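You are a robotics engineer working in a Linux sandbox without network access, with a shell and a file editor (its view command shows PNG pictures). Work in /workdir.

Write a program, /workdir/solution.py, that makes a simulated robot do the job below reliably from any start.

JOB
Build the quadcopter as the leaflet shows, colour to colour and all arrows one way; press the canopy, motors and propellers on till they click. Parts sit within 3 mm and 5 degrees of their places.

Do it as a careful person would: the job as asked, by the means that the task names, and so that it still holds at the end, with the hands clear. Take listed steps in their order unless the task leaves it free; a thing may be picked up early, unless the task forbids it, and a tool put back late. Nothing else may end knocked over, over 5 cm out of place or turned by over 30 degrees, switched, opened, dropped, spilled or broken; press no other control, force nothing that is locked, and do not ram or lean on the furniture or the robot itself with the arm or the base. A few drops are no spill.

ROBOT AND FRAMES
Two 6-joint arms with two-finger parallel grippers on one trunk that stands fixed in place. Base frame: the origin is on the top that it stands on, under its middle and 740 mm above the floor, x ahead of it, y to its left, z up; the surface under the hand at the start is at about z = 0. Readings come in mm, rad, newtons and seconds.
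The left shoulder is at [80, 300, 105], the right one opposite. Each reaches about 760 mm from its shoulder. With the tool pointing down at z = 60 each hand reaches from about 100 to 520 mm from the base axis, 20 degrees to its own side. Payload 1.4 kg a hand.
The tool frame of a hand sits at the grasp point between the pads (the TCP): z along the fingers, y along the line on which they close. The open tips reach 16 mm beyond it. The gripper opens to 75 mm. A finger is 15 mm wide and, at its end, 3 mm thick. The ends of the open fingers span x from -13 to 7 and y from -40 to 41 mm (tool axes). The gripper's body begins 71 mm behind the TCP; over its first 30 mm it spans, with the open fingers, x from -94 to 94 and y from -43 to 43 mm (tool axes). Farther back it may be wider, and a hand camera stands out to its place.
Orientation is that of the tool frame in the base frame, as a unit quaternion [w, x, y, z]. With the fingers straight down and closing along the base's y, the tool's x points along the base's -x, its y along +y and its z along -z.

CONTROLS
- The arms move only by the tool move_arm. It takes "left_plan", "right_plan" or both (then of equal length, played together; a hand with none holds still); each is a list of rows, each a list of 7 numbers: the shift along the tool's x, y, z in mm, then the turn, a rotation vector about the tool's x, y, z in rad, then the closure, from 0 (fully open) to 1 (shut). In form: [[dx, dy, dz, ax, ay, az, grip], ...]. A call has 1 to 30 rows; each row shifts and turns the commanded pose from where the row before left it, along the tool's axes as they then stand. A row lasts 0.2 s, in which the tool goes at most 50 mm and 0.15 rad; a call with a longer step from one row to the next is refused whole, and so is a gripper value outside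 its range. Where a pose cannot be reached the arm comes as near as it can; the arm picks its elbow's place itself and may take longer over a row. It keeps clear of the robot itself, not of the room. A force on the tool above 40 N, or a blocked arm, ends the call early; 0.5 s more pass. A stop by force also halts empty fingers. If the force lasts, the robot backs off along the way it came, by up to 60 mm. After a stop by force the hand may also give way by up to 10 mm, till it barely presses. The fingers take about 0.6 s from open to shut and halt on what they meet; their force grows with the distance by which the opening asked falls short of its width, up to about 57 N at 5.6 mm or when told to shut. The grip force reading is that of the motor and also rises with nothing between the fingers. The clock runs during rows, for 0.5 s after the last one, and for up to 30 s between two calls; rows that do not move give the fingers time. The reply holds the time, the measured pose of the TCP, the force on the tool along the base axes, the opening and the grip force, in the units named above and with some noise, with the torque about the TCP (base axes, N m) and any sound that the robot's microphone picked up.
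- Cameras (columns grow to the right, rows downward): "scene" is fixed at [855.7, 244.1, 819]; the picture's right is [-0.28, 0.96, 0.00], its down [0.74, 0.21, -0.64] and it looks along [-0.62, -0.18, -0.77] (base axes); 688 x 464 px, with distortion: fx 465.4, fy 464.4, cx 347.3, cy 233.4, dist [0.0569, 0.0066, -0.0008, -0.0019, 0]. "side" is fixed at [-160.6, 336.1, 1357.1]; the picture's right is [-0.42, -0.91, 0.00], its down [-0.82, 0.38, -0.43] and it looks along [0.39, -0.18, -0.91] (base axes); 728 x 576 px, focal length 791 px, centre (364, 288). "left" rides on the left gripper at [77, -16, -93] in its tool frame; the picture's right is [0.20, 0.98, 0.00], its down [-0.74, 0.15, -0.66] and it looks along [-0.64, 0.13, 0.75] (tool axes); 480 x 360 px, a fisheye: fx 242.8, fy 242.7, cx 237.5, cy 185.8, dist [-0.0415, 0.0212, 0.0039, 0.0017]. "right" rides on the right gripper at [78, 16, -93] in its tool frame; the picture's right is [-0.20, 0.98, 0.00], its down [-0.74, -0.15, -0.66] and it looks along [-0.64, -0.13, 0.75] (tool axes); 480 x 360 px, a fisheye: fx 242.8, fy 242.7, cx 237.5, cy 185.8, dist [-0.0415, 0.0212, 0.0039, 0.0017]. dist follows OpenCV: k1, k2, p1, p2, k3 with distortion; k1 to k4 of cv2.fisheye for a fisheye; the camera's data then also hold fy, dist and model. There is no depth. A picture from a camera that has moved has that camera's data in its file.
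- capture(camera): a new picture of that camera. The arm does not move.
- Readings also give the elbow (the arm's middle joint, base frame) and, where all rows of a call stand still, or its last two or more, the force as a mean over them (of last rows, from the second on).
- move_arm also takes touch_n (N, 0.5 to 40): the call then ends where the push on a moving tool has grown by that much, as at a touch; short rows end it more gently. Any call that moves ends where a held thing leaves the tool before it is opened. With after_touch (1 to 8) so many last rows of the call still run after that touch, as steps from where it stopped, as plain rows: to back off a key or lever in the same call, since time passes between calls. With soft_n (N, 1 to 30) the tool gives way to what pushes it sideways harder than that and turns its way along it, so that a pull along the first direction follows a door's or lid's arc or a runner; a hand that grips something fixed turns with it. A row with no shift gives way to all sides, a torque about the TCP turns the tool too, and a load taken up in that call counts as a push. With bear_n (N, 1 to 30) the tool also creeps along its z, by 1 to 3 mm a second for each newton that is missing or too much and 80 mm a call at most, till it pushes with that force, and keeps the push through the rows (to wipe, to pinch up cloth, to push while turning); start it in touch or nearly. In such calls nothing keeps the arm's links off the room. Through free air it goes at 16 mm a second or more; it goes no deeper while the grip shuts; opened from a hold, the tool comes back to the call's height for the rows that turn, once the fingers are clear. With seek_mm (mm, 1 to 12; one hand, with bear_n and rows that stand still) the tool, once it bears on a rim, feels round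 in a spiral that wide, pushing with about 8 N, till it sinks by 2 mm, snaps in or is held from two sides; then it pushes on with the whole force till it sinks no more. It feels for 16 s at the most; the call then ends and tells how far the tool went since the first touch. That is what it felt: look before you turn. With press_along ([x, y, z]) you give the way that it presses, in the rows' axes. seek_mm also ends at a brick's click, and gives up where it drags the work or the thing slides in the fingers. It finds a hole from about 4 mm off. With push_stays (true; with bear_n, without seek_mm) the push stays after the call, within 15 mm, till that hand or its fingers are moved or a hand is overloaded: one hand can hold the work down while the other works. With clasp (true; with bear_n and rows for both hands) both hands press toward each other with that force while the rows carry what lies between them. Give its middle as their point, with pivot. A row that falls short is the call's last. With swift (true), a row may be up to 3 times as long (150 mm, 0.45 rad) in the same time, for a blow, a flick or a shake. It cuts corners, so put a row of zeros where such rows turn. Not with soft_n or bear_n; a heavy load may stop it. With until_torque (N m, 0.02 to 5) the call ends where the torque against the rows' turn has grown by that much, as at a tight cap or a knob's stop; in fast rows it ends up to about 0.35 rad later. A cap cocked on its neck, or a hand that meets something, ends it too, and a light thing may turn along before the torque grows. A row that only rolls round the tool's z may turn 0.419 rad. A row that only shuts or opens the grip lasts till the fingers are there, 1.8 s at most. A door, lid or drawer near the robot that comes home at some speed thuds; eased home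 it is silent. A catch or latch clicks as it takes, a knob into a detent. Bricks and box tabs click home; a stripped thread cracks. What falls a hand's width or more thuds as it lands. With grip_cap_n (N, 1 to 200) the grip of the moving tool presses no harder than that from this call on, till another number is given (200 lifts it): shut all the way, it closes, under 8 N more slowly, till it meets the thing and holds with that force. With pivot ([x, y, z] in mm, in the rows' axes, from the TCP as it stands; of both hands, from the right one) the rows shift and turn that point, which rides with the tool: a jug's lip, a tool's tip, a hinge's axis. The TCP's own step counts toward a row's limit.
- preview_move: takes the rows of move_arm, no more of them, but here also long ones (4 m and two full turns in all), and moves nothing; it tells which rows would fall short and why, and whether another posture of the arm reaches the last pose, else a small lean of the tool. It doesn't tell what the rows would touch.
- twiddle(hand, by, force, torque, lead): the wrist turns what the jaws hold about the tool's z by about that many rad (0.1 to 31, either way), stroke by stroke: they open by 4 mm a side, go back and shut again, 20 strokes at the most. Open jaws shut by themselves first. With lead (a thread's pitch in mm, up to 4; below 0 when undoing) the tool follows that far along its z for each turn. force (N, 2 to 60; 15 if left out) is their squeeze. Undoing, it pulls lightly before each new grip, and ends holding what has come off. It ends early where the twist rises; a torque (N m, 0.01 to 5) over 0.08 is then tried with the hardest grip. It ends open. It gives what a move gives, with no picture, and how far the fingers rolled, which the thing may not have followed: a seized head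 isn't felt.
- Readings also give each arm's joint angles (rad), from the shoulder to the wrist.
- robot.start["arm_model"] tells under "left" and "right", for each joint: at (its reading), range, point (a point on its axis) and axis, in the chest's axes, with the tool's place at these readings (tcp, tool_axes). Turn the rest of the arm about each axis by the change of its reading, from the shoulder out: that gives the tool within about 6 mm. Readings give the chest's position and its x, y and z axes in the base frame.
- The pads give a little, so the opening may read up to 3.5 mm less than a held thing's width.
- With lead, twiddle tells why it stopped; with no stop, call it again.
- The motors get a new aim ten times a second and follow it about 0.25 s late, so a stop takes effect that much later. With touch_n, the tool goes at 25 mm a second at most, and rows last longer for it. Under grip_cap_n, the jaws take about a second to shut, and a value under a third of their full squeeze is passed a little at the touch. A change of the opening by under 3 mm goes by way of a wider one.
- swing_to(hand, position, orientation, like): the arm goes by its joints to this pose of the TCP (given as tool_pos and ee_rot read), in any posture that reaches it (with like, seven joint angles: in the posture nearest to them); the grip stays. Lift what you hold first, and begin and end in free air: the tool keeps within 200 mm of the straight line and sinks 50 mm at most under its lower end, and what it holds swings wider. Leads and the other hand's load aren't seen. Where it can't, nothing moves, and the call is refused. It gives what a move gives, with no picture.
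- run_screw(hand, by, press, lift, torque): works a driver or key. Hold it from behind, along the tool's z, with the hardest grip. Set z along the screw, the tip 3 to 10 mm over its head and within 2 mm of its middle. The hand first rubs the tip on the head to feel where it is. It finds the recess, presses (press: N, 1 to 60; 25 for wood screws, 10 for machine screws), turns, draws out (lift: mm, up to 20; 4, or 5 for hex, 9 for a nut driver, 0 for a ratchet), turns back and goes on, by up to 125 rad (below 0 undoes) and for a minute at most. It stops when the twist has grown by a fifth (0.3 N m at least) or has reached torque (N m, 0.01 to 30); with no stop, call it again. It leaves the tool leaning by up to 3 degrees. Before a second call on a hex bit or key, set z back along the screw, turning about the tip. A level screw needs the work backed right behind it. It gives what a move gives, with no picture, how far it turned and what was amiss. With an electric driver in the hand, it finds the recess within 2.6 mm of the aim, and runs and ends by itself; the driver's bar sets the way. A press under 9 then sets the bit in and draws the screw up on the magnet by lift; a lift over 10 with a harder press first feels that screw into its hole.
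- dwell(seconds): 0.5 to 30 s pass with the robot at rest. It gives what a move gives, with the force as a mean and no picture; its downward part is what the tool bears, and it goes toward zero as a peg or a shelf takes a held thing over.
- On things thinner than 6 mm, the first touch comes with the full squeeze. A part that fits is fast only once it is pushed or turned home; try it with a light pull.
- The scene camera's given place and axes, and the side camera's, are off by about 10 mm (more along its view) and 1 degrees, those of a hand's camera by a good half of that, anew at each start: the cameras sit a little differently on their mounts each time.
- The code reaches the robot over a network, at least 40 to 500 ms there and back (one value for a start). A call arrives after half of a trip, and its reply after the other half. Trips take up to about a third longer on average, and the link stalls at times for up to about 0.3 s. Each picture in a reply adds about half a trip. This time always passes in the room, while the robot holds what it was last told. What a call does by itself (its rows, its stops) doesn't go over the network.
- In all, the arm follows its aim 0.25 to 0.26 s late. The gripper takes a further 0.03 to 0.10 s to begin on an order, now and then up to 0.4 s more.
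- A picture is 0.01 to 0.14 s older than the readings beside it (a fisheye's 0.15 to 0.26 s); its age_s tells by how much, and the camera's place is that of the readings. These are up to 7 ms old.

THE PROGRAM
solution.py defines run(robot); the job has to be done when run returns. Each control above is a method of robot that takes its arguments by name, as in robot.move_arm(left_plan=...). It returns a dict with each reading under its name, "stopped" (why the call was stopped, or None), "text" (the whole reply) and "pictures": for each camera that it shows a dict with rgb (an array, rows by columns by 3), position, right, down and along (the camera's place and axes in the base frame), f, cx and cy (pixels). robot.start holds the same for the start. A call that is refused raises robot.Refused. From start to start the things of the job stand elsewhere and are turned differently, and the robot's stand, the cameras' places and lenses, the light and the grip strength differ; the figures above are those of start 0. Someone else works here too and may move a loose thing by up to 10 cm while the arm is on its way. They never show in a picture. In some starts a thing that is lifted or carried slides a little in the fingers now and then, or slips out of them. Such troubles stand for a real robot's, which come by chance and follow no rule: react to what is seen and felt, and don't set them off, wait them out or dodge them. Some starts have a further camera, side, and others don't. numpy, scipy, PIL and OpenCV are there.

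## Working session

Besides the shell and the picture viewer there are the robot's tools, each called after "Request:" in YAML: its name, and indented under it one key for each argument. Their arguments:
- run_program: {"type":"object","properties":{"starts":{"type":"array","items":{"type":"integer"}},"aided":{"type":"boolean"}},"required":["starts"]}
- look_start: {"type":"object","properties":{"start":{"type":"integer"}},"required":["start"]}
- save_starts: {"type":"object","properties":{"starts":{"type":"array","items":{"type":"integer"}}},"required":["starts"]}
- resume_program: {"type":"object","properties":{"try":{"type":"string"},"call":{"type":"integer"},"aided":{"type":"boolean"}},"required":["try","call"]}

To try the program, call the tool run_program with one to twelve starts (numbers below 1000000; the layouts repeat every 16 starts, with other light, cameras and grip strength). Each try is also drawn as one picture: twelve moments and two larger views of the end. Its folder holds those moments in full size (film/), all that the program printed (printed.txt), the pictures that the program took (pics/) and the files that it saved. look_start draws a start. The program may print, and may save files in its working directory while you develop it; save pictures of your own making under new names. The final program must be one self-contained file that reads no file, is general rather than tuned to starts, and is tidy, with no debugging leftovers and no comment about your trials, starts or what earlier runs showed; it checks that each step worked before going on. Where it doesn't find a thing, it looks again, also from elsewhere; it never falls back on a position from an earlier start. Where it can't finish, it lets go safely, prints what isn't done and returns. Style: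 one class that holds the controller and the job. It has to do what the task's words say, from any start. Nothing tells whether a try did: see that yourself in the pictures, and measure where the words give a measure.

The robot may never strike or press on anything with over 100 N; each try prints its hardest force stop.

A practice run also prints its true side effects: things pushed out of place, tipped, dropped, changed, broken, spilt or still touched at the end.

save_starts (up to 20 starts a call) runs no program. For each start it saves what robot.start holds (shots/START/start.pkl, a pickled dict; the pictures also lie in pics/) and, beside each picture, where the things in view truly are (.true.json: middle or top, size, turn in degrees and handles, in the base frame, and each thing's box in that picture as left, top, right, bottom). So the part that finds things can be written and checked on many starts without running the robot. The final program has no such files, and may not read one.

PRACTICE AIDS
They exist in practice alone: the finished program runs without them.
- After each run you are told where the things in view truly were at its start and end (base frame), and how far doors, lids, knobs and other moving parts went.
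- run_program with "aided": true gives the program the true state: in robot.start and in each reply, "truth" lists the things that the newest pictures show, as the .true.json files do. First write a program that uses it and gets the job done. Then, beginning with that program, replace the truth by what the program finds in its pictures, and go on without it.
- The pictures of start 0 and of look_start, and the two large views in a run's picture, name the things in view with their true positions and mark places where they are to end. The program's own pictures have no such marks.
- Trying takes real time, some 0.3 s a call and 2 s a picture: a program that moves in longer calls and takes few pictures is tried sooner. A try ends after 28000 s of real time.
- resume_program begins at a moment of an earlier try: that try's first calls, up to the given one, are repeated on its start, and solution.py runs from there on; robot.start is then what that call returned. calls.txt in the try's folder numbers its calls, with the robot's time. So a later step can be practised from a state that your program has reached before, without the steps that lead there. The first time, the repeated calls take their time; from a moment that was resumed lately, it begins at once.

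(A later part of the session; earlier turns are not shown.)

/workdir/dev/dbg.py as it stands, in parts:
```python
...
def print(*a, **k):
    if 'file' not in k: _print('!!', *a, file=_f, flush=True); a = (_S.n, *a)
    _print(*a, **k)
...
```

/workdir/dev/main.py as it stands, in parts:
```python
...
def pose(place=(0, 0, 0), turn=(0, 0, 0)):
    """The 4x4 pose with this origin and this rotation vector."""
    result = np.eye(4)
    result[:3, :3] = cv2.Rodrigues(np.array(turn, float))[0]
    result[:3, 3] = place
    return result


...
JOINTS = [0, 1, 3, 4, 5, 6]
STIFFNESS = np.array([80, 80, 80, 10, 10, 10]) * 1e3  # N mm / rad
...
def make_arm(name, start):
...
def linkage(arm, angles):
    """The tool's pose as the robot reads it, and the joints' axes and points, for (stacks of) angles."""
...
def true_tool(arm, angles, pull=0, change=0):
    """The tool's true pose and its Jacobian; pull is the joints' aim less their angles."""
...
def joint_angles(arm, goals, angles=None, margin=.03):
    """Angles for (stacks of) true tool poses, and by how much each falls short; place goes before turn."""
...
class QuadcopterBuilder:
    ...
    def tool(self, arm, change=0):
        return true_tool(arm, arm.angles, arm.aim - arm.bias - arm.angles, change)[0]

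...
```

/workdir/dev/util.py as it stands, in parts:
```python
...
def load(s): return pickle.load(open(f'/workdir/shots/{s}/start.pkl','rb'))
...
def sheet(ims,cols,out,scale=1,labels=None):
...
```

View /workdir/v/a.png

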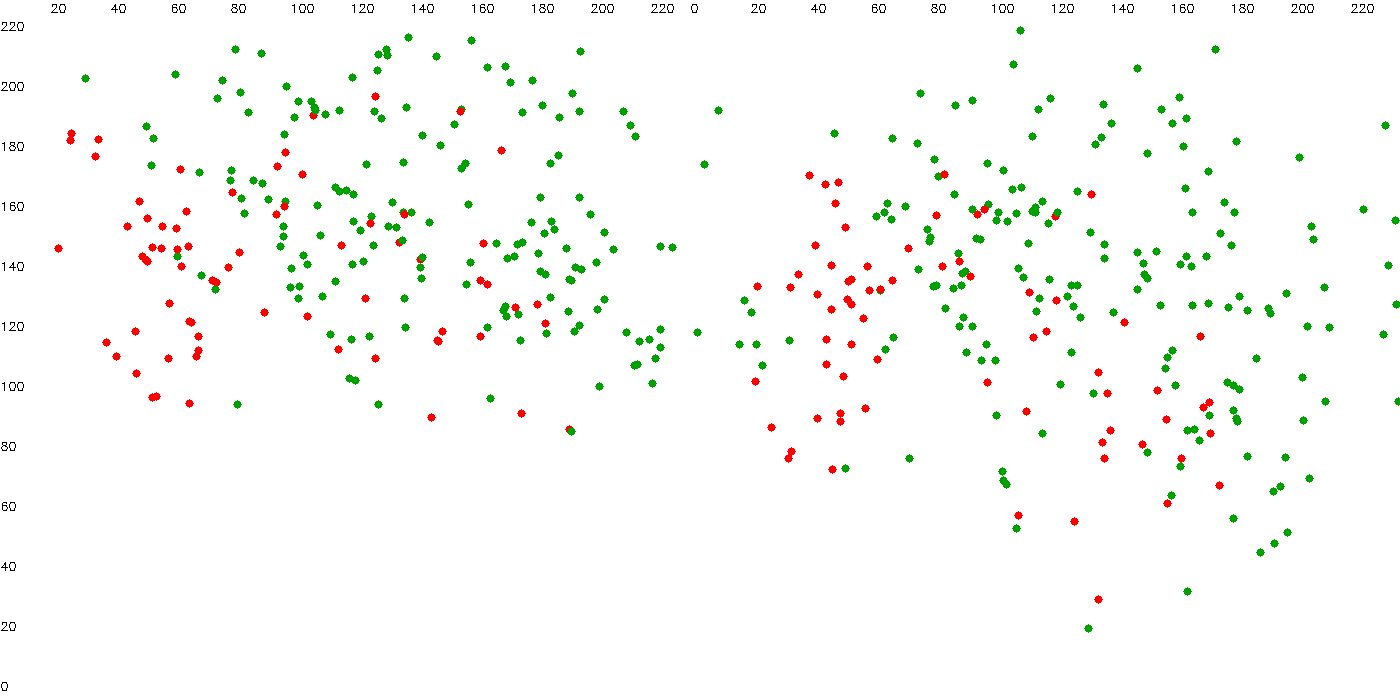

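```bash
cd /workdir/dev; cat > t5.py <<'E'
from main import *; import pickle,glob; from util import sheet
np.set_printoptions(precision=1,suppress=True,linewidth=220); ims=[]
for run,h in (('007_start5','left'),('007_start5','right'),('008_start11','right')):
    st,log=pickle.load(open(f'../runs/{run}/log.pkl','rb')); arm=make_arm(h,st); arm.errors*=0; T=arm.tool.copy(); E=[];F=[];Q=[]
    for k,kw,r in log:
        if k!='move_arm' or h+'_plan' not in kw: continue
        for row in kw[h+'_plan']: T=T@pose(row[:3],row[3:6])
        q=np.array(r[h+'_joint angles'])[JOINTS]
        if 'short' in r['text']: T=linkage(arm,q)[0]
        a=joint_angles(arm,T,q,0)[0]; E.append(a-q); Q.append(q); F.append(-true_tool(arm,q)[1].T@np.r_[r[h+'_force'],np.array(r[h+'_wrist_torque'])*1e3]/STIFFNESS)
    for j in range(6):
        im=np.full((280,300,3),255,np.uint8)
        for y in range(-30,31,10): cv2.line(im,(0,140-4*y),(290,140-4*y),(220,220,220) if y else (100,100,100))
        for X,c in ((E,(0,0,0)),(F,(0,0,255))):
            for i,y in enumerate(np.array(X)[:,j]*1e3): cv2.circle(im,(int(5+280*i/len(X)),int(140-4*y)),1+(X is E),c,-1)
        ims.append(im)
sheet(ims,6,'../v/a.png'); print((np.array(Q)[-56::4]-Q[-57])*1e3)
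E
python t5.py
```

```text
Traceback (most recent call last):
  File "/workdir/dev/t5.py", line 4, in <module>
    st,log=pickle.load(open(f'../runs/{run}/log.pkl','rb')); arm=make_arm(h,st); arm.errors*=0; T=arm.tool.copy(); E=[];F=[];Q=[]
                       ~~~~^^^^^^^^^^^^^^^^^^^^^^^^^^^^^^^
FileNotFoundError: [Errno 2] No such file or directory: '../runs/008_start11/log.pkl'
```

View /workdir/v/a.png

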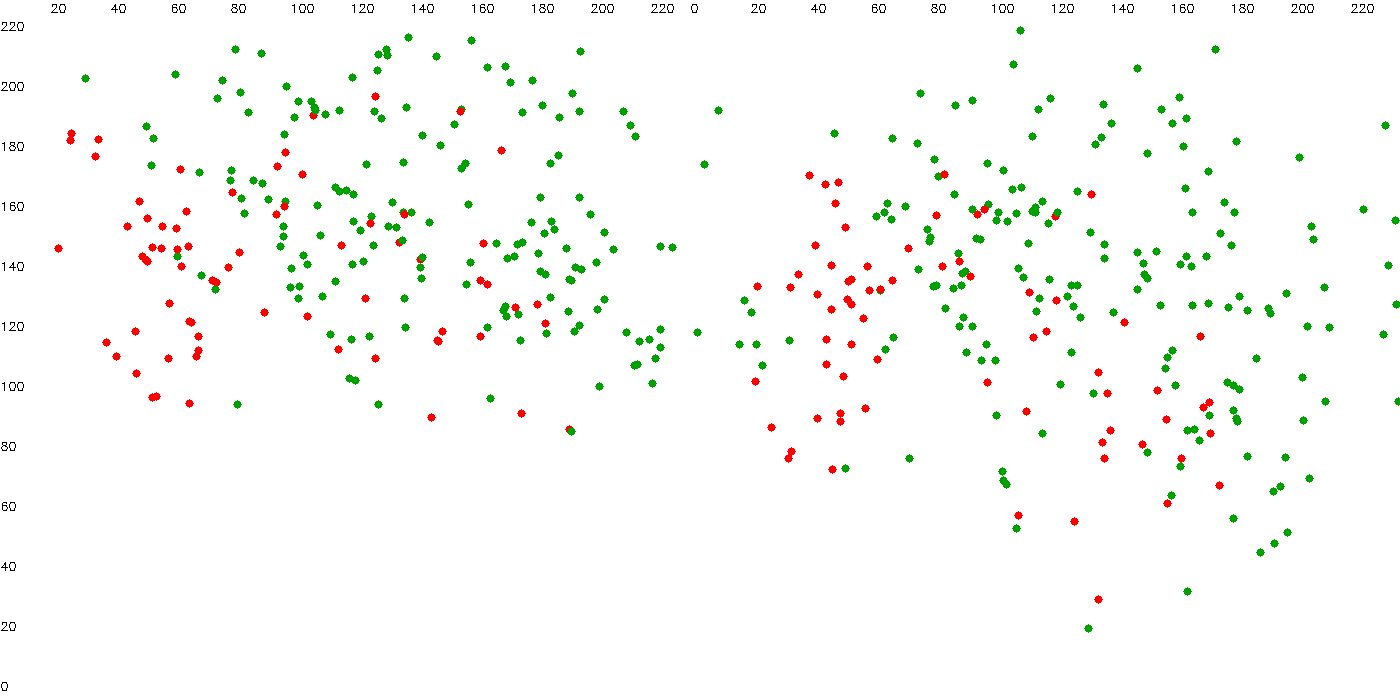

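```bash
cd /workdir/dev; sed -i "s/,('008_start11','right')//; s/; print((np.array(Q).*//" t5.py; cat >> t5.py <<'E'
out,pv,arms=pickle.load(open(glob.glob('../runs/008*/e5.pkl')[0],'rb'))
for o in out[::3]: print(o[0],(o[3]-o[1])*1e3,(o[3]-out[0][2])*1e3)
print(arms[1].bias*1e3)
E
python t5.py
```

```text
back2 [-1.4 -2.9  1.4 -4.6 -7.1 -5.1] [-1.5 -0.4 -0.4  1.9 -2.2 -7.9]
back2 [  0.4  -2.4   1.6 -11.3  -4.6  -3.2] [ -1.9  -1.3  -0.4 -10.5  -9.    0. ]
back2 [-2.  -3.6  1.4 -5.7 -9.9 -6. ] [-3.7 -2.2 -1.5 -9.9 -9.1  0. ]
back2 [-0.2 -1.7  0.4 -5.  -7.3 -4.9] [ -3.7  -0.8  -7.2   0.4 -10.1  -3. ]
back2 [  0.6  -3.9   4.  -15.   -5.1  -2.6] [ -3.   -1.8  -5.6 -17.3 -12.4   5.1]
back_slow [  0.   -2.    1.6 -11.4 -12.1  -7.3] [-4.1 -1.7 -6.  -6.9 -9.  -2. ]
back_slow [ 0.2 -2.3  0.5 -4.5 -9.4 -6.8] [ -3.6  -1.2 -10.   -1.1 -14.1   0. ]
back_slow [ 0.4 -2.4 -1.9  0.2 -6.8 -9.4] [ -4.5  -0.6 -19.2   5.9  -2.6 -11.8]
back_slow [  0.8  -2.7  -0.2  -2.4  -7.9 -12.4] [ -5.7  -0.6 -25.9  -4.5 -12.1 -19. ]
back_slow [-0.7 -2.3 -4.3  1.5 -7.2 -8.3] [ -5.4   0.5 -43.1   5.3  -0.2  -9.9]
dither1 [-0.5 -2.2 -3.5  9.3 -2.3 -2. ] [ -7.3   1.  -64.5   8.4  -1.9  -8. ]
dither1 [-0.8 -2.9 -4.1  8.4  0.4 -3. ] [ -8.8   1.8 -90.9  15.9  -7.1   2. ]
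dither1 [ -0.9  -1.4 -10.    9.7  -2.6  -3.4] [ -10.6    5.  -120.6   12.7    3.9   -2. ]
dither1 [  0.8  -0.4 -11.7  13.8   0.6  -3.9] [ -10.7    8.5 -155.2   17.9   -5.1    2. ]
dither2 [  0.5   0.3 -16.9  11.4  -1.6  -2.3] [ -12.5   12.6 -197.    18.1    1.8   -5. ]
dither2 [  0.7  -0.3 -13.1  17.4  -1.1  -2.1] [ -13.1   23.7 -247.4   25.     0.1   -8. ]
dither2 [ -0.1   1.6 -13.   10.8   1.6  -0.6] [ -15.1   32.2 -288.7   13.8    9.4   -7.1]
dither2 [ -0.2   1.7 -12.1  11.5  -2.7  -0.8] [ -15.5   40.4 -326.9   16.1   -3.1    0. ]
dither2 [ 0.1  2.5 -9.2  5.7 -2.   1.7] [ -14.6   51.2 -370.2   12.4    2.2   -0.1]
[-0.1  2.5 -1.8  1.6 -0.   1.1]
```

View /workdir/v/a.png

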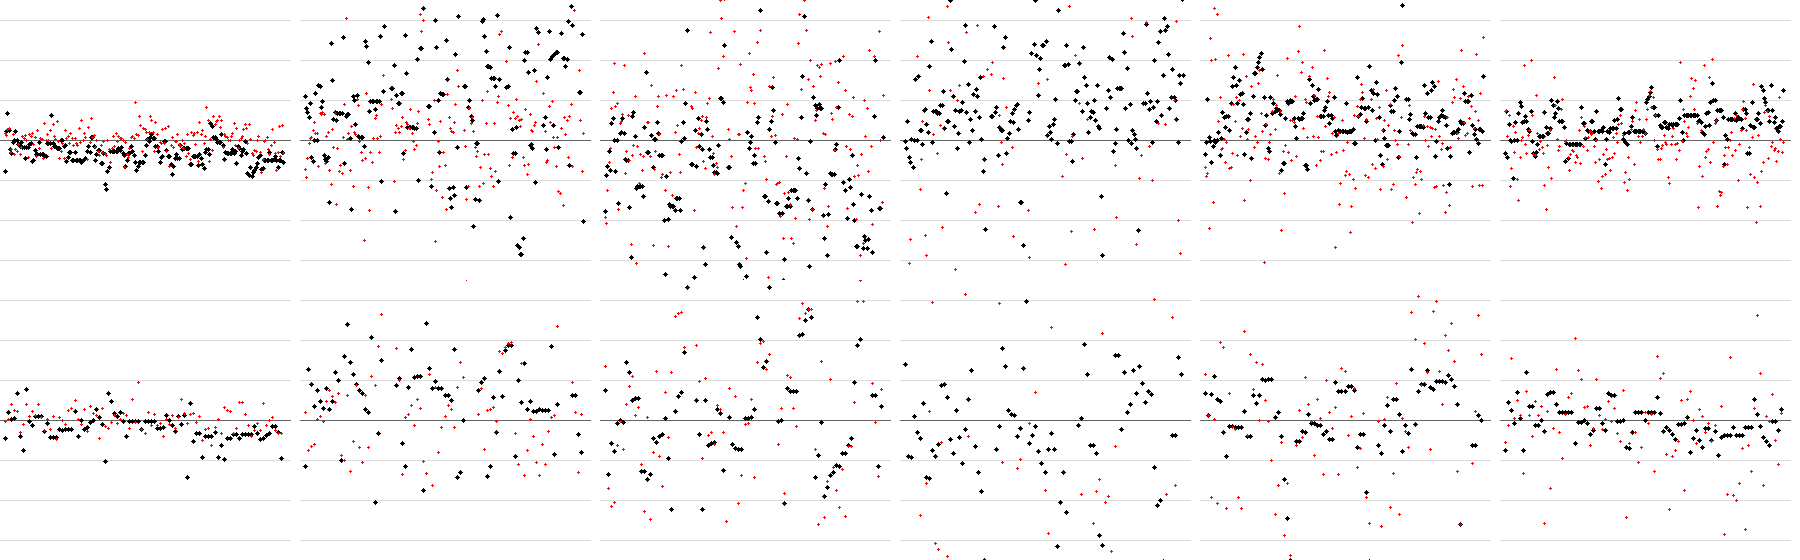

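```bash
cd /workdir && ls && ls dev src runs && cat dev/mk.sh && cat src/a_geom.py src/b_models.py
```

```text
dev
pics
runs
shots
solution.py
src
start0
v
dev:
a2.py
ba.py
battery.pkl
board.pkl
cal.pkl
canopy.pkl
dbg.py
e1.py
e2.py
e3.py
e4.py
e5.py
ex.py
f1.py
f2.py
f3.py
f4.py
f5.py
f6.py
f7.py
f8.py
f9.py
fing.pkl
frame.pkl
g1.py
g2.py
kin.py
main.py
mk.sh
mock.py
models.py
motor.pkl
prop.pkl
r1.py
sh.py
t1.py
t2.py
t3.py
t4.py
t5.py
tri.py
util.py
views.pkl
vis.py

runs:
002_start8
003_start8
004_start10
004_start11
004_start4
005_start1
005_start3
005_start5
005_start7
006_start5
007_start5
008_start11

src:
a_geom.py
b_models.py
c_vision.py
d_arm.py
e_job.py
f_move.py
#!/bin/bash
# mk.sh [extra files]: builds dev/main.py (clean) and solution.py (clean + extras)
cd /workdir; cat src/[a-f]_*.py > dev/main.py; cd dev; cat main.py "$@" > ../solution.py; python -c "import ast;ast.parse(open('../solution.py').read())"
"""Builds the quadcopter kit with two soft arms and their hand cameras.

Each part is a small model of convex solids whose colour edges are fitted to the pictures.
One Kalman filter holds the places of the parts together with the errors of both arms, so
every picture also calibrates the arm that took it. Lengths are in mm, angles in rad.
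"""
from functools import lru_cache
from itertools import combinations, product
from types import SimpleNamespace as Record

import cv2
import numpy as np
from numpy.linalg import inv, norm, solve
from scipy.spatial import ConvexHull
from scipy.spatial.transform import Rotation

# ---------------------------------------------------------------------------- poses

DOWN = np.diag([-1.0, 1.0, -1.0, 1.0])


def pose(place=(0, 0, 0), turn=(0, 0, 0)):
    """The 4x4 pose with this origin and this rotation vector."""
    result = np.eye(4)
    result[:3, :3] = cv2.Rodrigues(np.array(turn, float))[0]
    result[:3, 3] = place
    return result


def yawed(angle, place=(0, 0, 0)):
    return pose(place, (0, 0, angle))


def raised(start, height):
    return pose((0, 0, height)) @ start


def from_axes(axes, place):
    return pose(place, Rotation.from_matrix(np.array(axes).T).as_rotvec())


def nudged(start, step):
    """A pose shifted by step[:3] and turned about its own origin by step[3:]."""
    result = pose(turn=step[3:]) @ start
    result[:3, 3] = start[:3, 3] + step[:3]
    return result


def gap(goal, start):
    """The step (or steps, for stacks of poses) that nudges start onto goal."""
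    shift = goal[..., :3, 3] - start[..., :3, 3]
    turn = Rotation.from_matrix((goal[..., :3, :3] @ start[..., :3, :3].swapaxes(-1, -2)).reshape(-1, 3, 3))
    return np.concatenate([shift, turn.as_rotvec().reshape(shift.shape)], -1)


def apply(where, points):
    return points @ where[..., :3, :3].swapaxes(-1, -2) + where[..., None, :3, 3]


def tilt_of(where):
    return np.arccos(np.clip(where[..., 2, 2], -1, 1))


def unit(vectors):
    return vectors / (norm(vectors, axis=-1, keepdims=True) + 1e-12)


def ramp(value, low, high):
    return np.clip((value - low) / (high - low), 0, 1)


def spread(*sigmas):
    return np.diag(np.square(sigmas, dtype=float))


# ---------------------------------------------------------------------------- the kit

PAINTS = ["plain", "red", "green", "yellow", "blue", "purple", "dark", "white"]
DARK = PAINTS.index("dark")
CUPS = {"red": (-62, -62), "green": (62, -62), "yellow": (-62, 62), "blue": (62, 62)}
SIDES = (1, -1)


def ring(radius, z, x=0, y=0, count=16):
    angles = np.arange(count) * 2 * np.pi / count
    radius *= 1 + (np.pi / count) ** 2 / 3
    return [(x + radius * np.cos(a), y + radius * np.sin(a), z) for a in angles]


def rod(radius, low, high, x=0, y=0, count=16):
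    return ring(radius, low, x, y, count) + ring(radius, high, x, y, count)


def prism(corners, *heights):
    return [(x, y, z) for z in heights for x, y in corners]


def oblong(half_x, half_y, radius=0, x=0, y=0):
    return [(x + i * (half_x - radius + radius * np.cos(a)), y + j * (half_y - radius + radius * np.sin(a)))
            for i in SIDES for j in SIDES for a in np.linspace(0, np.pi / 2, 4 if radius else 1)]


def arrow(tip, neck, tail, head, stem, z, paint):
    return [(prism([(0, tip), (head, neck), (-head, neck)], z, z + .1), paint),
            (prism([(i * stem, y) for i in SIDES for y in (neck - .5, tail)], z, z + .1), paint)]


def make_shape(solids):
    """Edges and faces of a list of (corners, paint); a 'shaded' paint is a darker patch."""
    ends, normals, owner, planes = [], [], [], []
    for index, (corners, _) in enumerate(solids):
        hull = ConvexHull(corners)
        faces = hull.equations
        for (face, corner), other in np.ndenumerate(hull.neighbors):
            if other > face and faces[face, :3] @ faces[other, :3] < .99999:
                ends.append(hull.points[np.delete(hull.simplices[face], corner)])
                normals.append(faces[[face, other], :3])
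                owner.append(index)
        planes.append(np.unique(faces.round(5), axis=0))
    return Record(ends=np.array(ends), normals=np.array(normals), owner=np.array(owner),
                  corners=np.vstack([corners for corners, _ in solids]),
                  planes=np.vstack(planes).astype(np.float32),
                  first=np.cumsum([0] + [len(p) for p in planes[:-1]]),
                  paint=np.array([PAINTS.index(paint.split()[-1]) for _, paint in solids] + [0]),
                  shade=np.array([paint.startswith("shaded") for _, paint in solids] + [0]))


def frame_solids():
    """All parts stand on their z = 0, and their arrows point along -y."""
    solids = [(prism(oblong(30, 40, 8), 12, 17), "dark"),
              (prism([(15.1, -39), (-15.1, -39), (9, -62), (-9, -62)], 12, 17), "dark")]
    for colour, (x, y) in CUPS.items():
        i, j = np.sign([x, y])
        boom = [(i * (d + k * 4.63), j * (d - k * 4.63)) for d in (20, 55) for k in SIDES]
        solids += [(prism(boom, 12, 16.9), "dark"),
                   (rod(12.05, 12, 25.1, x, y, 20), colour),
                   (rod(9.1, 25.1, 25.15, x, y, 20), "shaded " + colour),
                   (rod(3.3, 17, 37, i * 18.5, j * 28, 10), "yellow"),
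                   (rod(1.8, 37, 42.5, i * 18.5, j * 28, 8), "plain")]
    return solids + arrow(-59, -49, -41, 7.8, 2.7, 17, "white")


def battery_solids():
    def block(half_x, half_y, top):
        section = (half_x - 2, 18.3 - top), (half_x, 2), (half_x, top - 2), (half_x - 2, top)
        return [(i * x, j * half_y, z) for i in SIDES for j in SIDES for x, z in section]
    return [(block(14.1, 22, 18.15), "plain"), (block(14.2, 11.25, 18.25), "purple")]


def board_solids():
    solids = [(prism(oblong(23.6, 33.2, 4.1), 0, 2.2), "green"), (prism(oblong(10, 10, y=8), 2.2, 14), "plain")]
    solids += [(prism(oblong(3.1, 5.8, x=i * 18, y=-.5), 2.2, 2.6), "dark") for i in SIDES]
    solids += [(rod(4, 2.2, 2.25, i * 18.5, j * 28.1, 12), "plain") for i in SIDES for j in SIDES]
    return solids + arrow(-29.2, -17, -7.2, 9.4, 3.3, 2.2, "white")


def canopy_solids():
    shell = (prism(oblong(27.5, 36.9, 7), 0, 35) + prism(oblong(25.6, 34.9, 5), 42)
             + prism(oblong(20.8, 30, 2.2), 45))
    solids = [(shell, "white"), (prism(oblong(15, 1, y=-36.1), 17.5, 30.6), "dark")]
    solids += [(prism(oblong(27.7, 14.1, y=5.1), z, z + 2.7), "dark") for z in (12.2, 17.2, 22.1, 27.1)]
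    return solids + arrow(-17.6, 1.65, 16.9, 14.7, 5.25, 45, "yellow")


def motor_solids(colour):
    return [(rod(8.2, 0, 22.1) + ring(7.3, 23.6), "plain"), (rod(8.3, 10.6, 22.1), colour),
            (rod(6.47, 23.6, 23.65), "dark"), (rod(3.44, 23.6, 23.7, count=12), "plain"),
            (rod(1.8, 23.6, 30, count=8), "plain")]


def propeller_solids(colour):
    pitch = .31 * np.sign(np.prod(CUPS[colour]))
    widths = (3.8, 2.1), (11, 4.8), (19, 6.3), (26, 5.9), (32, 4.1), (36, 1.6)
    blade = np.array([(x, k * w, 11 + k * w * pitch + z) for x, w in widths for k in SIDES for z in (-.5, .5)])
    hub = rod(6.3, 0, 14.6, count=12) + ring(4.4, 16.3, count=12)
    return [(hub, colour), (blade, colour), (blade * [-1, -1, 1], colour)]


@lru_cache(maxsize=None)
def finger_shape(opening):
    """Both fingers in the tool frame, from sections (z, back x, inner y, outer y, back's outer y)."""
    sections = [[(6.4, y, z), (6.4, outer, z), (back, y, z), (back, thin, z)] for z, back, y, outer, thin in (
        (16, -5.5, -.2, 2.9, 2), (-10.1, -28.5, .6, 7.5, 4.6), (-53, -67.2, 3.5, 25.5, 11.5),
        (-61.2, -82, 3.5, 25.4, 11.5))]
    return make_shape([((np.array(a + b) + [0, opening / 2, 0]) * [1, side, 1], "dark")
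                       for side in SIDES for a, b in zip(sections, sections[1:])])


def cast(shape, where, origin, directions):
    """For each ray, the distance to the shape and the solid that it meets (-1: none)."""
    start = ((origin - where[:3, 3]) @ where[:3, :3]).astype(np.float32)
    slope = shape.planes[:, :3] @ (directions @ where[:3, :3]).astype(np.float32).T + np.float32(1e-9)
    along = -(shape.planes[:, :3] @ start + shape.planes[:, 3])[:, None] / slope
    enter = np.maximum.reduceat(np.where(slope < 0, along, -1e6), shape.first)
    leave = np.minimum.reduceat(np.where(slope > 0, along, 1e6), shape.first)
    enter[(enter > leave) | (enter < 0)] = 1e6
    return enter.min(0), np.where(enter.min(0) < 1e6, enter.argmin(0), -1)
```

```bash
cd /workdir && cat src/c_vision.py src/d_arm.py
```

```text
# ---------------------------------------------------------------------------- pictures


def make_view(picture, camera):
    """A hand camera's picture, taken from the pose camera, with one map for each paint."""
    rgb = picture["rgb"].astype(np.float32)
    r, g, b = cv2.split(cv2.GaussianBlur(rgb, (0, 0), .6) + 6)
    maps = np.stack([0 * r, ramp(1 - np.maximum(g, b) / r, .22, .5), ramp(1 - np.maximum(r, b) / g, .02, .25),
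                     ramp(1 - b / np.minimum(r, g), .1, .62) * ramp(g / r, .42, .52) * ramp(r / g, .8, .9),
                     ramp(1 - np.maximum(r, g) / b, .1, .32) * ramp(g / r, .88, .98),
                     ramp(1 - g / np.minimum(r, b), .03, .2) * ramp(b / r, .95, 1.1),
                     -1.6 * np.log(np.maximum(np.maximum(r, g), b)), 1.6 * np.log(b)])
    height, width = r.shape
    y, x = np.mgrid[:height, :width]
    clear = np.hypot(x - picture["cx"], y - picture["cy"]) < 1.12 * picture["f"]
    clear &= (x > 1) & (x < width - 2) & (y > 1) & (y < .8 * height)
    return Record(camera=camera, rgb=rgb, maps=maps, clear=clear, lens=np.array(picture["dist"], float),
                  focal=np.array([picture["f"], picture["fy"]]), centre=np.array([picture["cx"], picture["cy"]]))


def project(view, points):
    local = (points - view.camera[:3, 3]) @ view.camera[:3, :3]
    radius = np.hypot(local[..., 0], local[..., 1]) + 1e-9
    angle = np.minimum(np.arctan2(radius, local[..., 2]), 1.6)
    bent = angle * np.polyval([*view.lens[::-1], 1], angle ** 2)
    return local[..., :2] * (bent / radius)[..., None] * view.focal + view.centre


def rays(view, pixels):
    bent = ((pixels - view.centre) / view.focal).reshape(-1, 1, 2)
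    flat = cv2.fisheye.undistortPoints(bent, np.eye(3), view.lens)[:, 0]
    return unit(np.c_[flat, np.ones(len(flat))]) @ view.camera[:3, :3].T


def on_level(view, pixels, z):
    """Where the rays through these pixels meet the height z."""
    ways, eye = rays(view, pixels), view.camera[:3, 3]
    return eye + ways * ((z - eye[2]) / np.minimum(ways[:, 2], -1e-3))[:, None]


def cells(view, pixels):
    index = np.clip(np.rint(pixels).astype(int), 0, np.array(view.clear.shape[::-1]) - 1)
    return index[..., 1], index[..., 0]


def silhouette(view, shape, where, grow=3):
    ends = apply(where, shape.ends)
    pixels = project(view, np.linspace(ends[:, 0], ends[:, 1], 4, axis=1)).round().astype(np.int32)
    mask = np.zeros(view.clear.shape, np.uint8)
    for solid in range(len(shape.first)):
        cv2.fillConvexPoly(mask, cv2.convexHull(pixels[shape.owner == solid].reshape(-1, 2)), 1)
    return cv2.dilate(mask, cv2.getStructuringElement(cv2.MORPH_ELLIPSE, (2 * grow + 1,) * 2)) > 0


def outline(view, shape, where, others=(), step=2):
    """Points on the shape's visible edges between two paints; others (shape, pose) may hide them."""
    eye = view.camera[:3, 3]
    start, end = apply(where, shape.ends).swapaxes(0, 1)
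    facing = np.einsum("efk,ek->ef", shape.normals @ where[:3, :3].T, eye - start) > 0
    sharp = shape.normals.prod(1).sum(1) < .75
    edge = np.flatnonzero((facing[:, 0] != facing[:, 1]) | (facing.all(1) & sharp))
    length = np.minimum(norm(project(view, start[edge]) - project(view, end[edge]), axis=1), 300)
    count = np.maximum(np.rint(length / step), 1).astype(int)
    share = np.concatenate([(np.arange(n) + .5) / n for n in count])
    weight, edge = np.repeat(length / count / 2, count), np.repeat(edge, count)
    points = start[edge] + share[:, None] * (end - start)[edge]
    pixels = project(view, points)
    normal = unit(project(view, points + .01 * (end - start)[edge]) - pixels)[:, ::-1] * [1, -1]

    ways = rays(view, np.vstack([pixels, pixels - .8 * normal, pixels + .8 * normal]))
    depth, solid = (x.reshape(3, -1) for x in cast(shape, where, eye, ways))
    paint, shade = shape.paint[solid[1:]], shape.shade[solid[1:]]
    paint = np.where(paint[0] == paint[1], DARK * shade, paint)
    distance = norm(points - eye, axis=1) - 1.5
    keep = (paint[0] != paint[1]) & (solid[1:] == shape.owner[edge]).any(0) & (depth[0] > distance) & (weight > .1)
    whole = weight[keep].sum() + 1e-9
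    keep &= view.clear[cells(view, pixels)]
    for other, there in others:
        index = np.flatnonzero(keep)
        far, hit = (x.reshape(3, -1) for x in cast(other, there, eye, ways[np.tile(keep, 3)]))
        paint[:, index] = np.where(far[1:] < depth[1:, index], other.paint[hit[1:]], paint[:, index])
        depth[:, index] = np.minimum(far, depth[:, index])
    keep &= (paint[0] != paint[1]) & (depth[0] > distance)
    return Record(points=points[keep], pixels=pixels[keep], normal=normal[keep], paint=paint[:, keep],
                  weight=weight[keep], shown=weight[keep].sum() / whole)


def contrast(view, edges, pixels):
    """How well each edge point's two paints show on either side of each of its trial pixels."""
    one, two = cells(view, pixels - 1.5 * edges.normal[:, None]), cells(view, pixels + 1.5 * edges.normal[:, None])
    paint = edges.paint[:, :, None]
    change = np.clip(view.maps[(paint, *one)] - view.maps[(paint, *two)], -1, 1)
    trust = np.where(paint == 0, 0, np.where(paint < DARK, 1, .25))
    return (change[0] * trust[0] - change[1] * trust[1]) / trust.sum(0) * (view.clear[one] & view.clear[two])


def best_shift(view, edges, reach, depths):
    """The edge points' pixels, slid and scaled as a whole to where they match best."""
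    line = np.arange(-reach, reach + .1, 2)
    shifts = np.array(list(product(line, line)))
    ray = unit(edges.points.mean(0) - view.camera[:3, 3])
    scaled = [project(view, edges.points + depth * ray) for depth in depths]
    scores = np.array([edges.weight @ contrast(view, edges, pixels[:, None] + shifts) for pixels in scaled])
    depth, shift = np.unravel_index(np.argmax(scores * (1 - .1 * (shifts ** 2).sum(1) / reach ** 2)), scores.shape)
    return scaled[depth] + shifts[shift]


def match(view, edges, pixels, reach):
    """The nearest fitting picture edge across each edge point, and how sure it is (0 to 1)."""
    steps = np.arange(-reach - 1, reach + 1.1, .5)
    normal = edges.normal[:, None]
    line = pixels[:, None] + steps[:, None] * normal
    colour = np.mean([cv2.remap(view.rgb, (line + side * normal[..., ::-1] * [1, -1]).astype(np.float32), None,
                                cv2.INTER_CUBIC) for side in (-.7, 0, .7)], 0).clip(0)
    light = colour ** 2.1
    slope = norm(light[:, 3:] - light[:, :-3], axis=2)
    before, here, after = slope[:, :-2], slope[:, 1:-1], slope[:, 2:]
    peak = (here >= before) & (here > after)
    offset = steps[1:-4] + .75 + .25 * peak * (before - after) / np.minimum(before - 2 * here + after, -1e-3)
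    found = pixels[:, None] + offset[..., None] * normal
    strength = norm(colour[:, 4:-1] - colour[:, 1:-4], axis=2)
    quality = contrast(view, edges, found) * peak * ramp(strength, 4, 12)
    best = np.arange(len(found)), np.argmax(quality * (1 - .4 * (offset / reach) ** 2) * strength ** .25, 1)
    return found[best], ramp(quality[best], .1, .35)


def fit(view, shape, prior, doubt, others=(), search=0, reaches=(5, 3, 2), depths=(0,), step=2):
    """Fits a shape's pose to a picture; the score is the share of its edges that were found."""
    where, information = prior, inv(doubt)
    for turn, reach in enumerate(reaches):
        edges = outline(view, shape, where, others, step)
        if len(edges.weight) < 10:
            return Record(pose=prior, doubt=doubt, score=0, shown=0, size=0)
        pixels = best_shift(view, edges, search, depths) if search and not turn else edges.pixels
        found, sure = match(view, edges, pixels, reach)
        local = apply(inv(where), edges.points)
        for count in range(5):
            points = apply(where, local)
            across = (project(view, points + .01 * np.eye(4, 3)[:, None]) * edges.normal).sum(2)
            miss = (found * edges.normal).sum(1) - across[3]
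            slope = 100 * (across[:3] - across[3]).T
            slope = np.c_[slope, np.cross(points - where[:3, 3], slope)]
            scale = max(reach / 2 / (count + 1), .5) if turn or count else 1e3
            weight = edges.weight * sure / (1 + (miss / scale) ** 2) ** 2
            total = information + slope.T @ (weight[:, None] * slope)
            where = nudged(where, solve(total, slope.T @ (weight * miss) - information @ gap(where, prior)))
    score = np.average(sure * (np.abs(miss) < 1), weights=edges.weight)
    return Record(pose=where, doubt=inv(total), score=score, shown=edges.shown, size=edges.weight.sum())


def patches(view, paint, free):
    """The pixels of each patch of this paint within the mask free."""
    level = view.maps[PAINTS.index(paint)]
    ground = cv2.medianBlur((255 * level).astype(np.uint8), 61) / 255
    mask = ((level > np.clip(ground + .28, .45, .85)) & free).astype(np.uint8)
    count, labels = cv2.connectedComponents(cv2.dilate(mask, np.ones((3, 3), np.uint8)))
    labels *= mask
    sizes = np.bincount(labels.ravel(), minlength=count)
    return [np.argwhere(labels == label)[:, ::-1] for label in range(1, count) if sizes[label] >= 8]


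# ---------------------------------------------------------------------------- arms

JOINTS = [0, 1, 3, 4, 5, 6]
STIFFNESS = np.array([80, 80, 80, 10, 10, 10]) * 1e3  # N mm / rad
TRAIL = np.array([4, 10, 7, 8, 7, 6]) * 1e-3  # how far friction keeps a joint behind its aim
# An arm's errors, row by row: joint offsets, sag per N m, backlash, the pose of its foot,
# the pose of its hand, and a rest that changes with the posture.
ERROR_MEAN = np.array([[0, 0, 0, 0, 0, 0], [0, 1e-3, 0, .01, .01, 0], [-3e-3, -6e-4, -4e-4, -1e-3, -1e-3, -1e-3],
                       [0, 0, 0, 0, -.012, 0], [0, 0, 0, 0, 0, 0], [0, 0, 0, 0, 0, 0]]).ravel()
ERROR_SIGMA = np.array([[.02, .02, .02, .05, .05, .05], [0, 1e-3, 1e-3, 5e-3, 6e-3, 4e-3], [5e-4] * 6,
                        [7, 5, 2, .004, .006, 0], [.7, .7, .7, .004, .004, .004], [.6, .6, .4, .003, .003, .003]]).ravel()
ERRORS = len(ERROR_MEAN)


def make_arm(name, start):
    model = start["arm_model"][name]
    chest = from_axes(start["chest axes"], start["chest position"])
    zero, limits, points, axes = (np.array(model[key], float)[JOINTS] for key in ("at", "range", "point", "axis"))
    points, axes = apply(chest, points), unit(axes) @ chest[:3, :3].T
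    twists = np.zeros((6, 4, 4))
    twists[:, :3, :3] = np.cross(np.eye(3), axes[:, None])
    twists[:, :3, 3] = np.cross(points, axes)
    return Record(name=name, side=np.sign(points[0, 1]), zero=zero, low=limits[:, 0], high=limits[:, 1],
                  points=points, axes=axes, twists=twists, tool=chest @ from_axes(model["tool_axes"], model["tcp"]),
                  errors=ERROR_MEAN.copy(), angles=zero.copy(), aim=zero.copy(), trail=TRAIL.copy(),
                  bias=np.zeros(6), grip=0.0, opening=75.0, load=None)


def linkage(arm, angles):
    """The tool's pose as the robot reads it, and the joints' axes and points, for (stacks of) angles."""
    where, axes, points = np.eye(4), [], []
    for k, twist in enumerate(arm.twists):
        turn = (angles[..., k] - arm.zero[k])[..., None, None]
        where = where @ (np.eye(4) + np.sin(turn) * twist + (1 - np.cos(turn)) * (twist @ twist))
        axes.append(where[..., :3, :3] @ arm.axes[k])
        points.append(where[..., :3, :3] @ arm.points[k] + where[..., :3, 3])
    return where @ arm.tool, np.stack(axes, -2), np.stack(points, -2)


def true_tool(arm, angles, pull=0, change=0):
    """The tool's true pose and its Jacobian; pull is the joints' aim less their angles."""
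    offset, sag, backlash, foot, hand, rest = (arm.errors + change).reshape(6, 6)
    tool, axes, points = linkage(arm, angles)
    middles = np.concatenate([(points[..., 1:4, :] + points[..., 2:5, :]) / 2, apply(tool, np.array([[0, 0, -110]]))], -2)
    weights = np.array([11.8, 9.8, 6.9, 7.8]) * (np.arange(6)[:, None] <= [1, 2, 3, 5])
    moment = weights @ middles - weights.sum(1)[:, None] * points
    load = (axes[..., 1] * moment[..., 0] - axes[..., 0] * moment[..., 1]) / 1e3
    tool, axes, points = linkage(arm, angles + offset + sag * load + backlash * np.tanh(pull / .004))
    jacobian = np.concatenate([np.cross(axes, tool[..., None, :3, 3] - points), axes], -1).swapaxes(-1, -2)
    stand = pose(arm.points[0] + foot[:3], foot[3:]) @ pose(-arm.points[0])
    return stand @ tool @ pose(*(hand + rest).reshape(2, 3)), jacobian


def joint_angles(arm, goals, angles=None, margin=.03):
    """Angles for (stacks of) true tool poses, and by how much each falls short; place goes before turn."""
    if angles is None:
        x, y = np.moveaxis(goals[..., :2, 3] - arm.points[0, :2], -1, 0)
        angles = np.multiply.outer(np.arctan2(y, x) * arm.axes[0, 2], np.eye(6)[0]) + [0, .3, 1.6, 1.1, 1.57, 0]
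    low, high, scale = arm.low + margin, arm.high - margin, np.array([1, 1, 1, 50, 50, 50])
    for _ in range(24):
        tool, jacobian = true_tool(arm, angles)
        miss, free = gap(goals, tool) * scale, np.ones(angles.shape, bool)
        if np.abs(miss).max() < .02:
            break
        for _ in range(2):
            usable = (jacobian * scale[:, None] * free[..., None, :]).swapaxes(-1, -2)
            step = solve(usable @ usable.swapaxes(-1, -2) + 20 * np.eye(6), usable @ miss[..., None])[..., 0]
            free &= ~((angles <= low) & (step < 0) | (angles >= high) & (step > 0))
        angles = np.clip(angles + step / np.maximum(np.abs(step).max(-1, keepdims=True) / .4, 1), low, high)
    return angles, norm(miss, axis=-1)


@lru_cache(maxsize=None)
def hand_points(opening):
    """Points on the fingers, the gripper's body and the camera, in the tool frame."""
    ends = finger_shape(opening).ends
    fingers = np.unique(np.linspace(ends[:, 0], ends[:, 1], 4).reshape(-1, 3).round(), axis=0)
    body = list(product(np.linspace(-94, 94, 7), (-43, 0, 43), (-71, -100)))
    camera = list(product((62, 104), (-38, 0, 38), (-80, -118)))
    wrist = list(product((-100, -45, 0), (-40, 40), (-160, -230)))
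    return np.vstack([fingers, body, camera, wrist])
```

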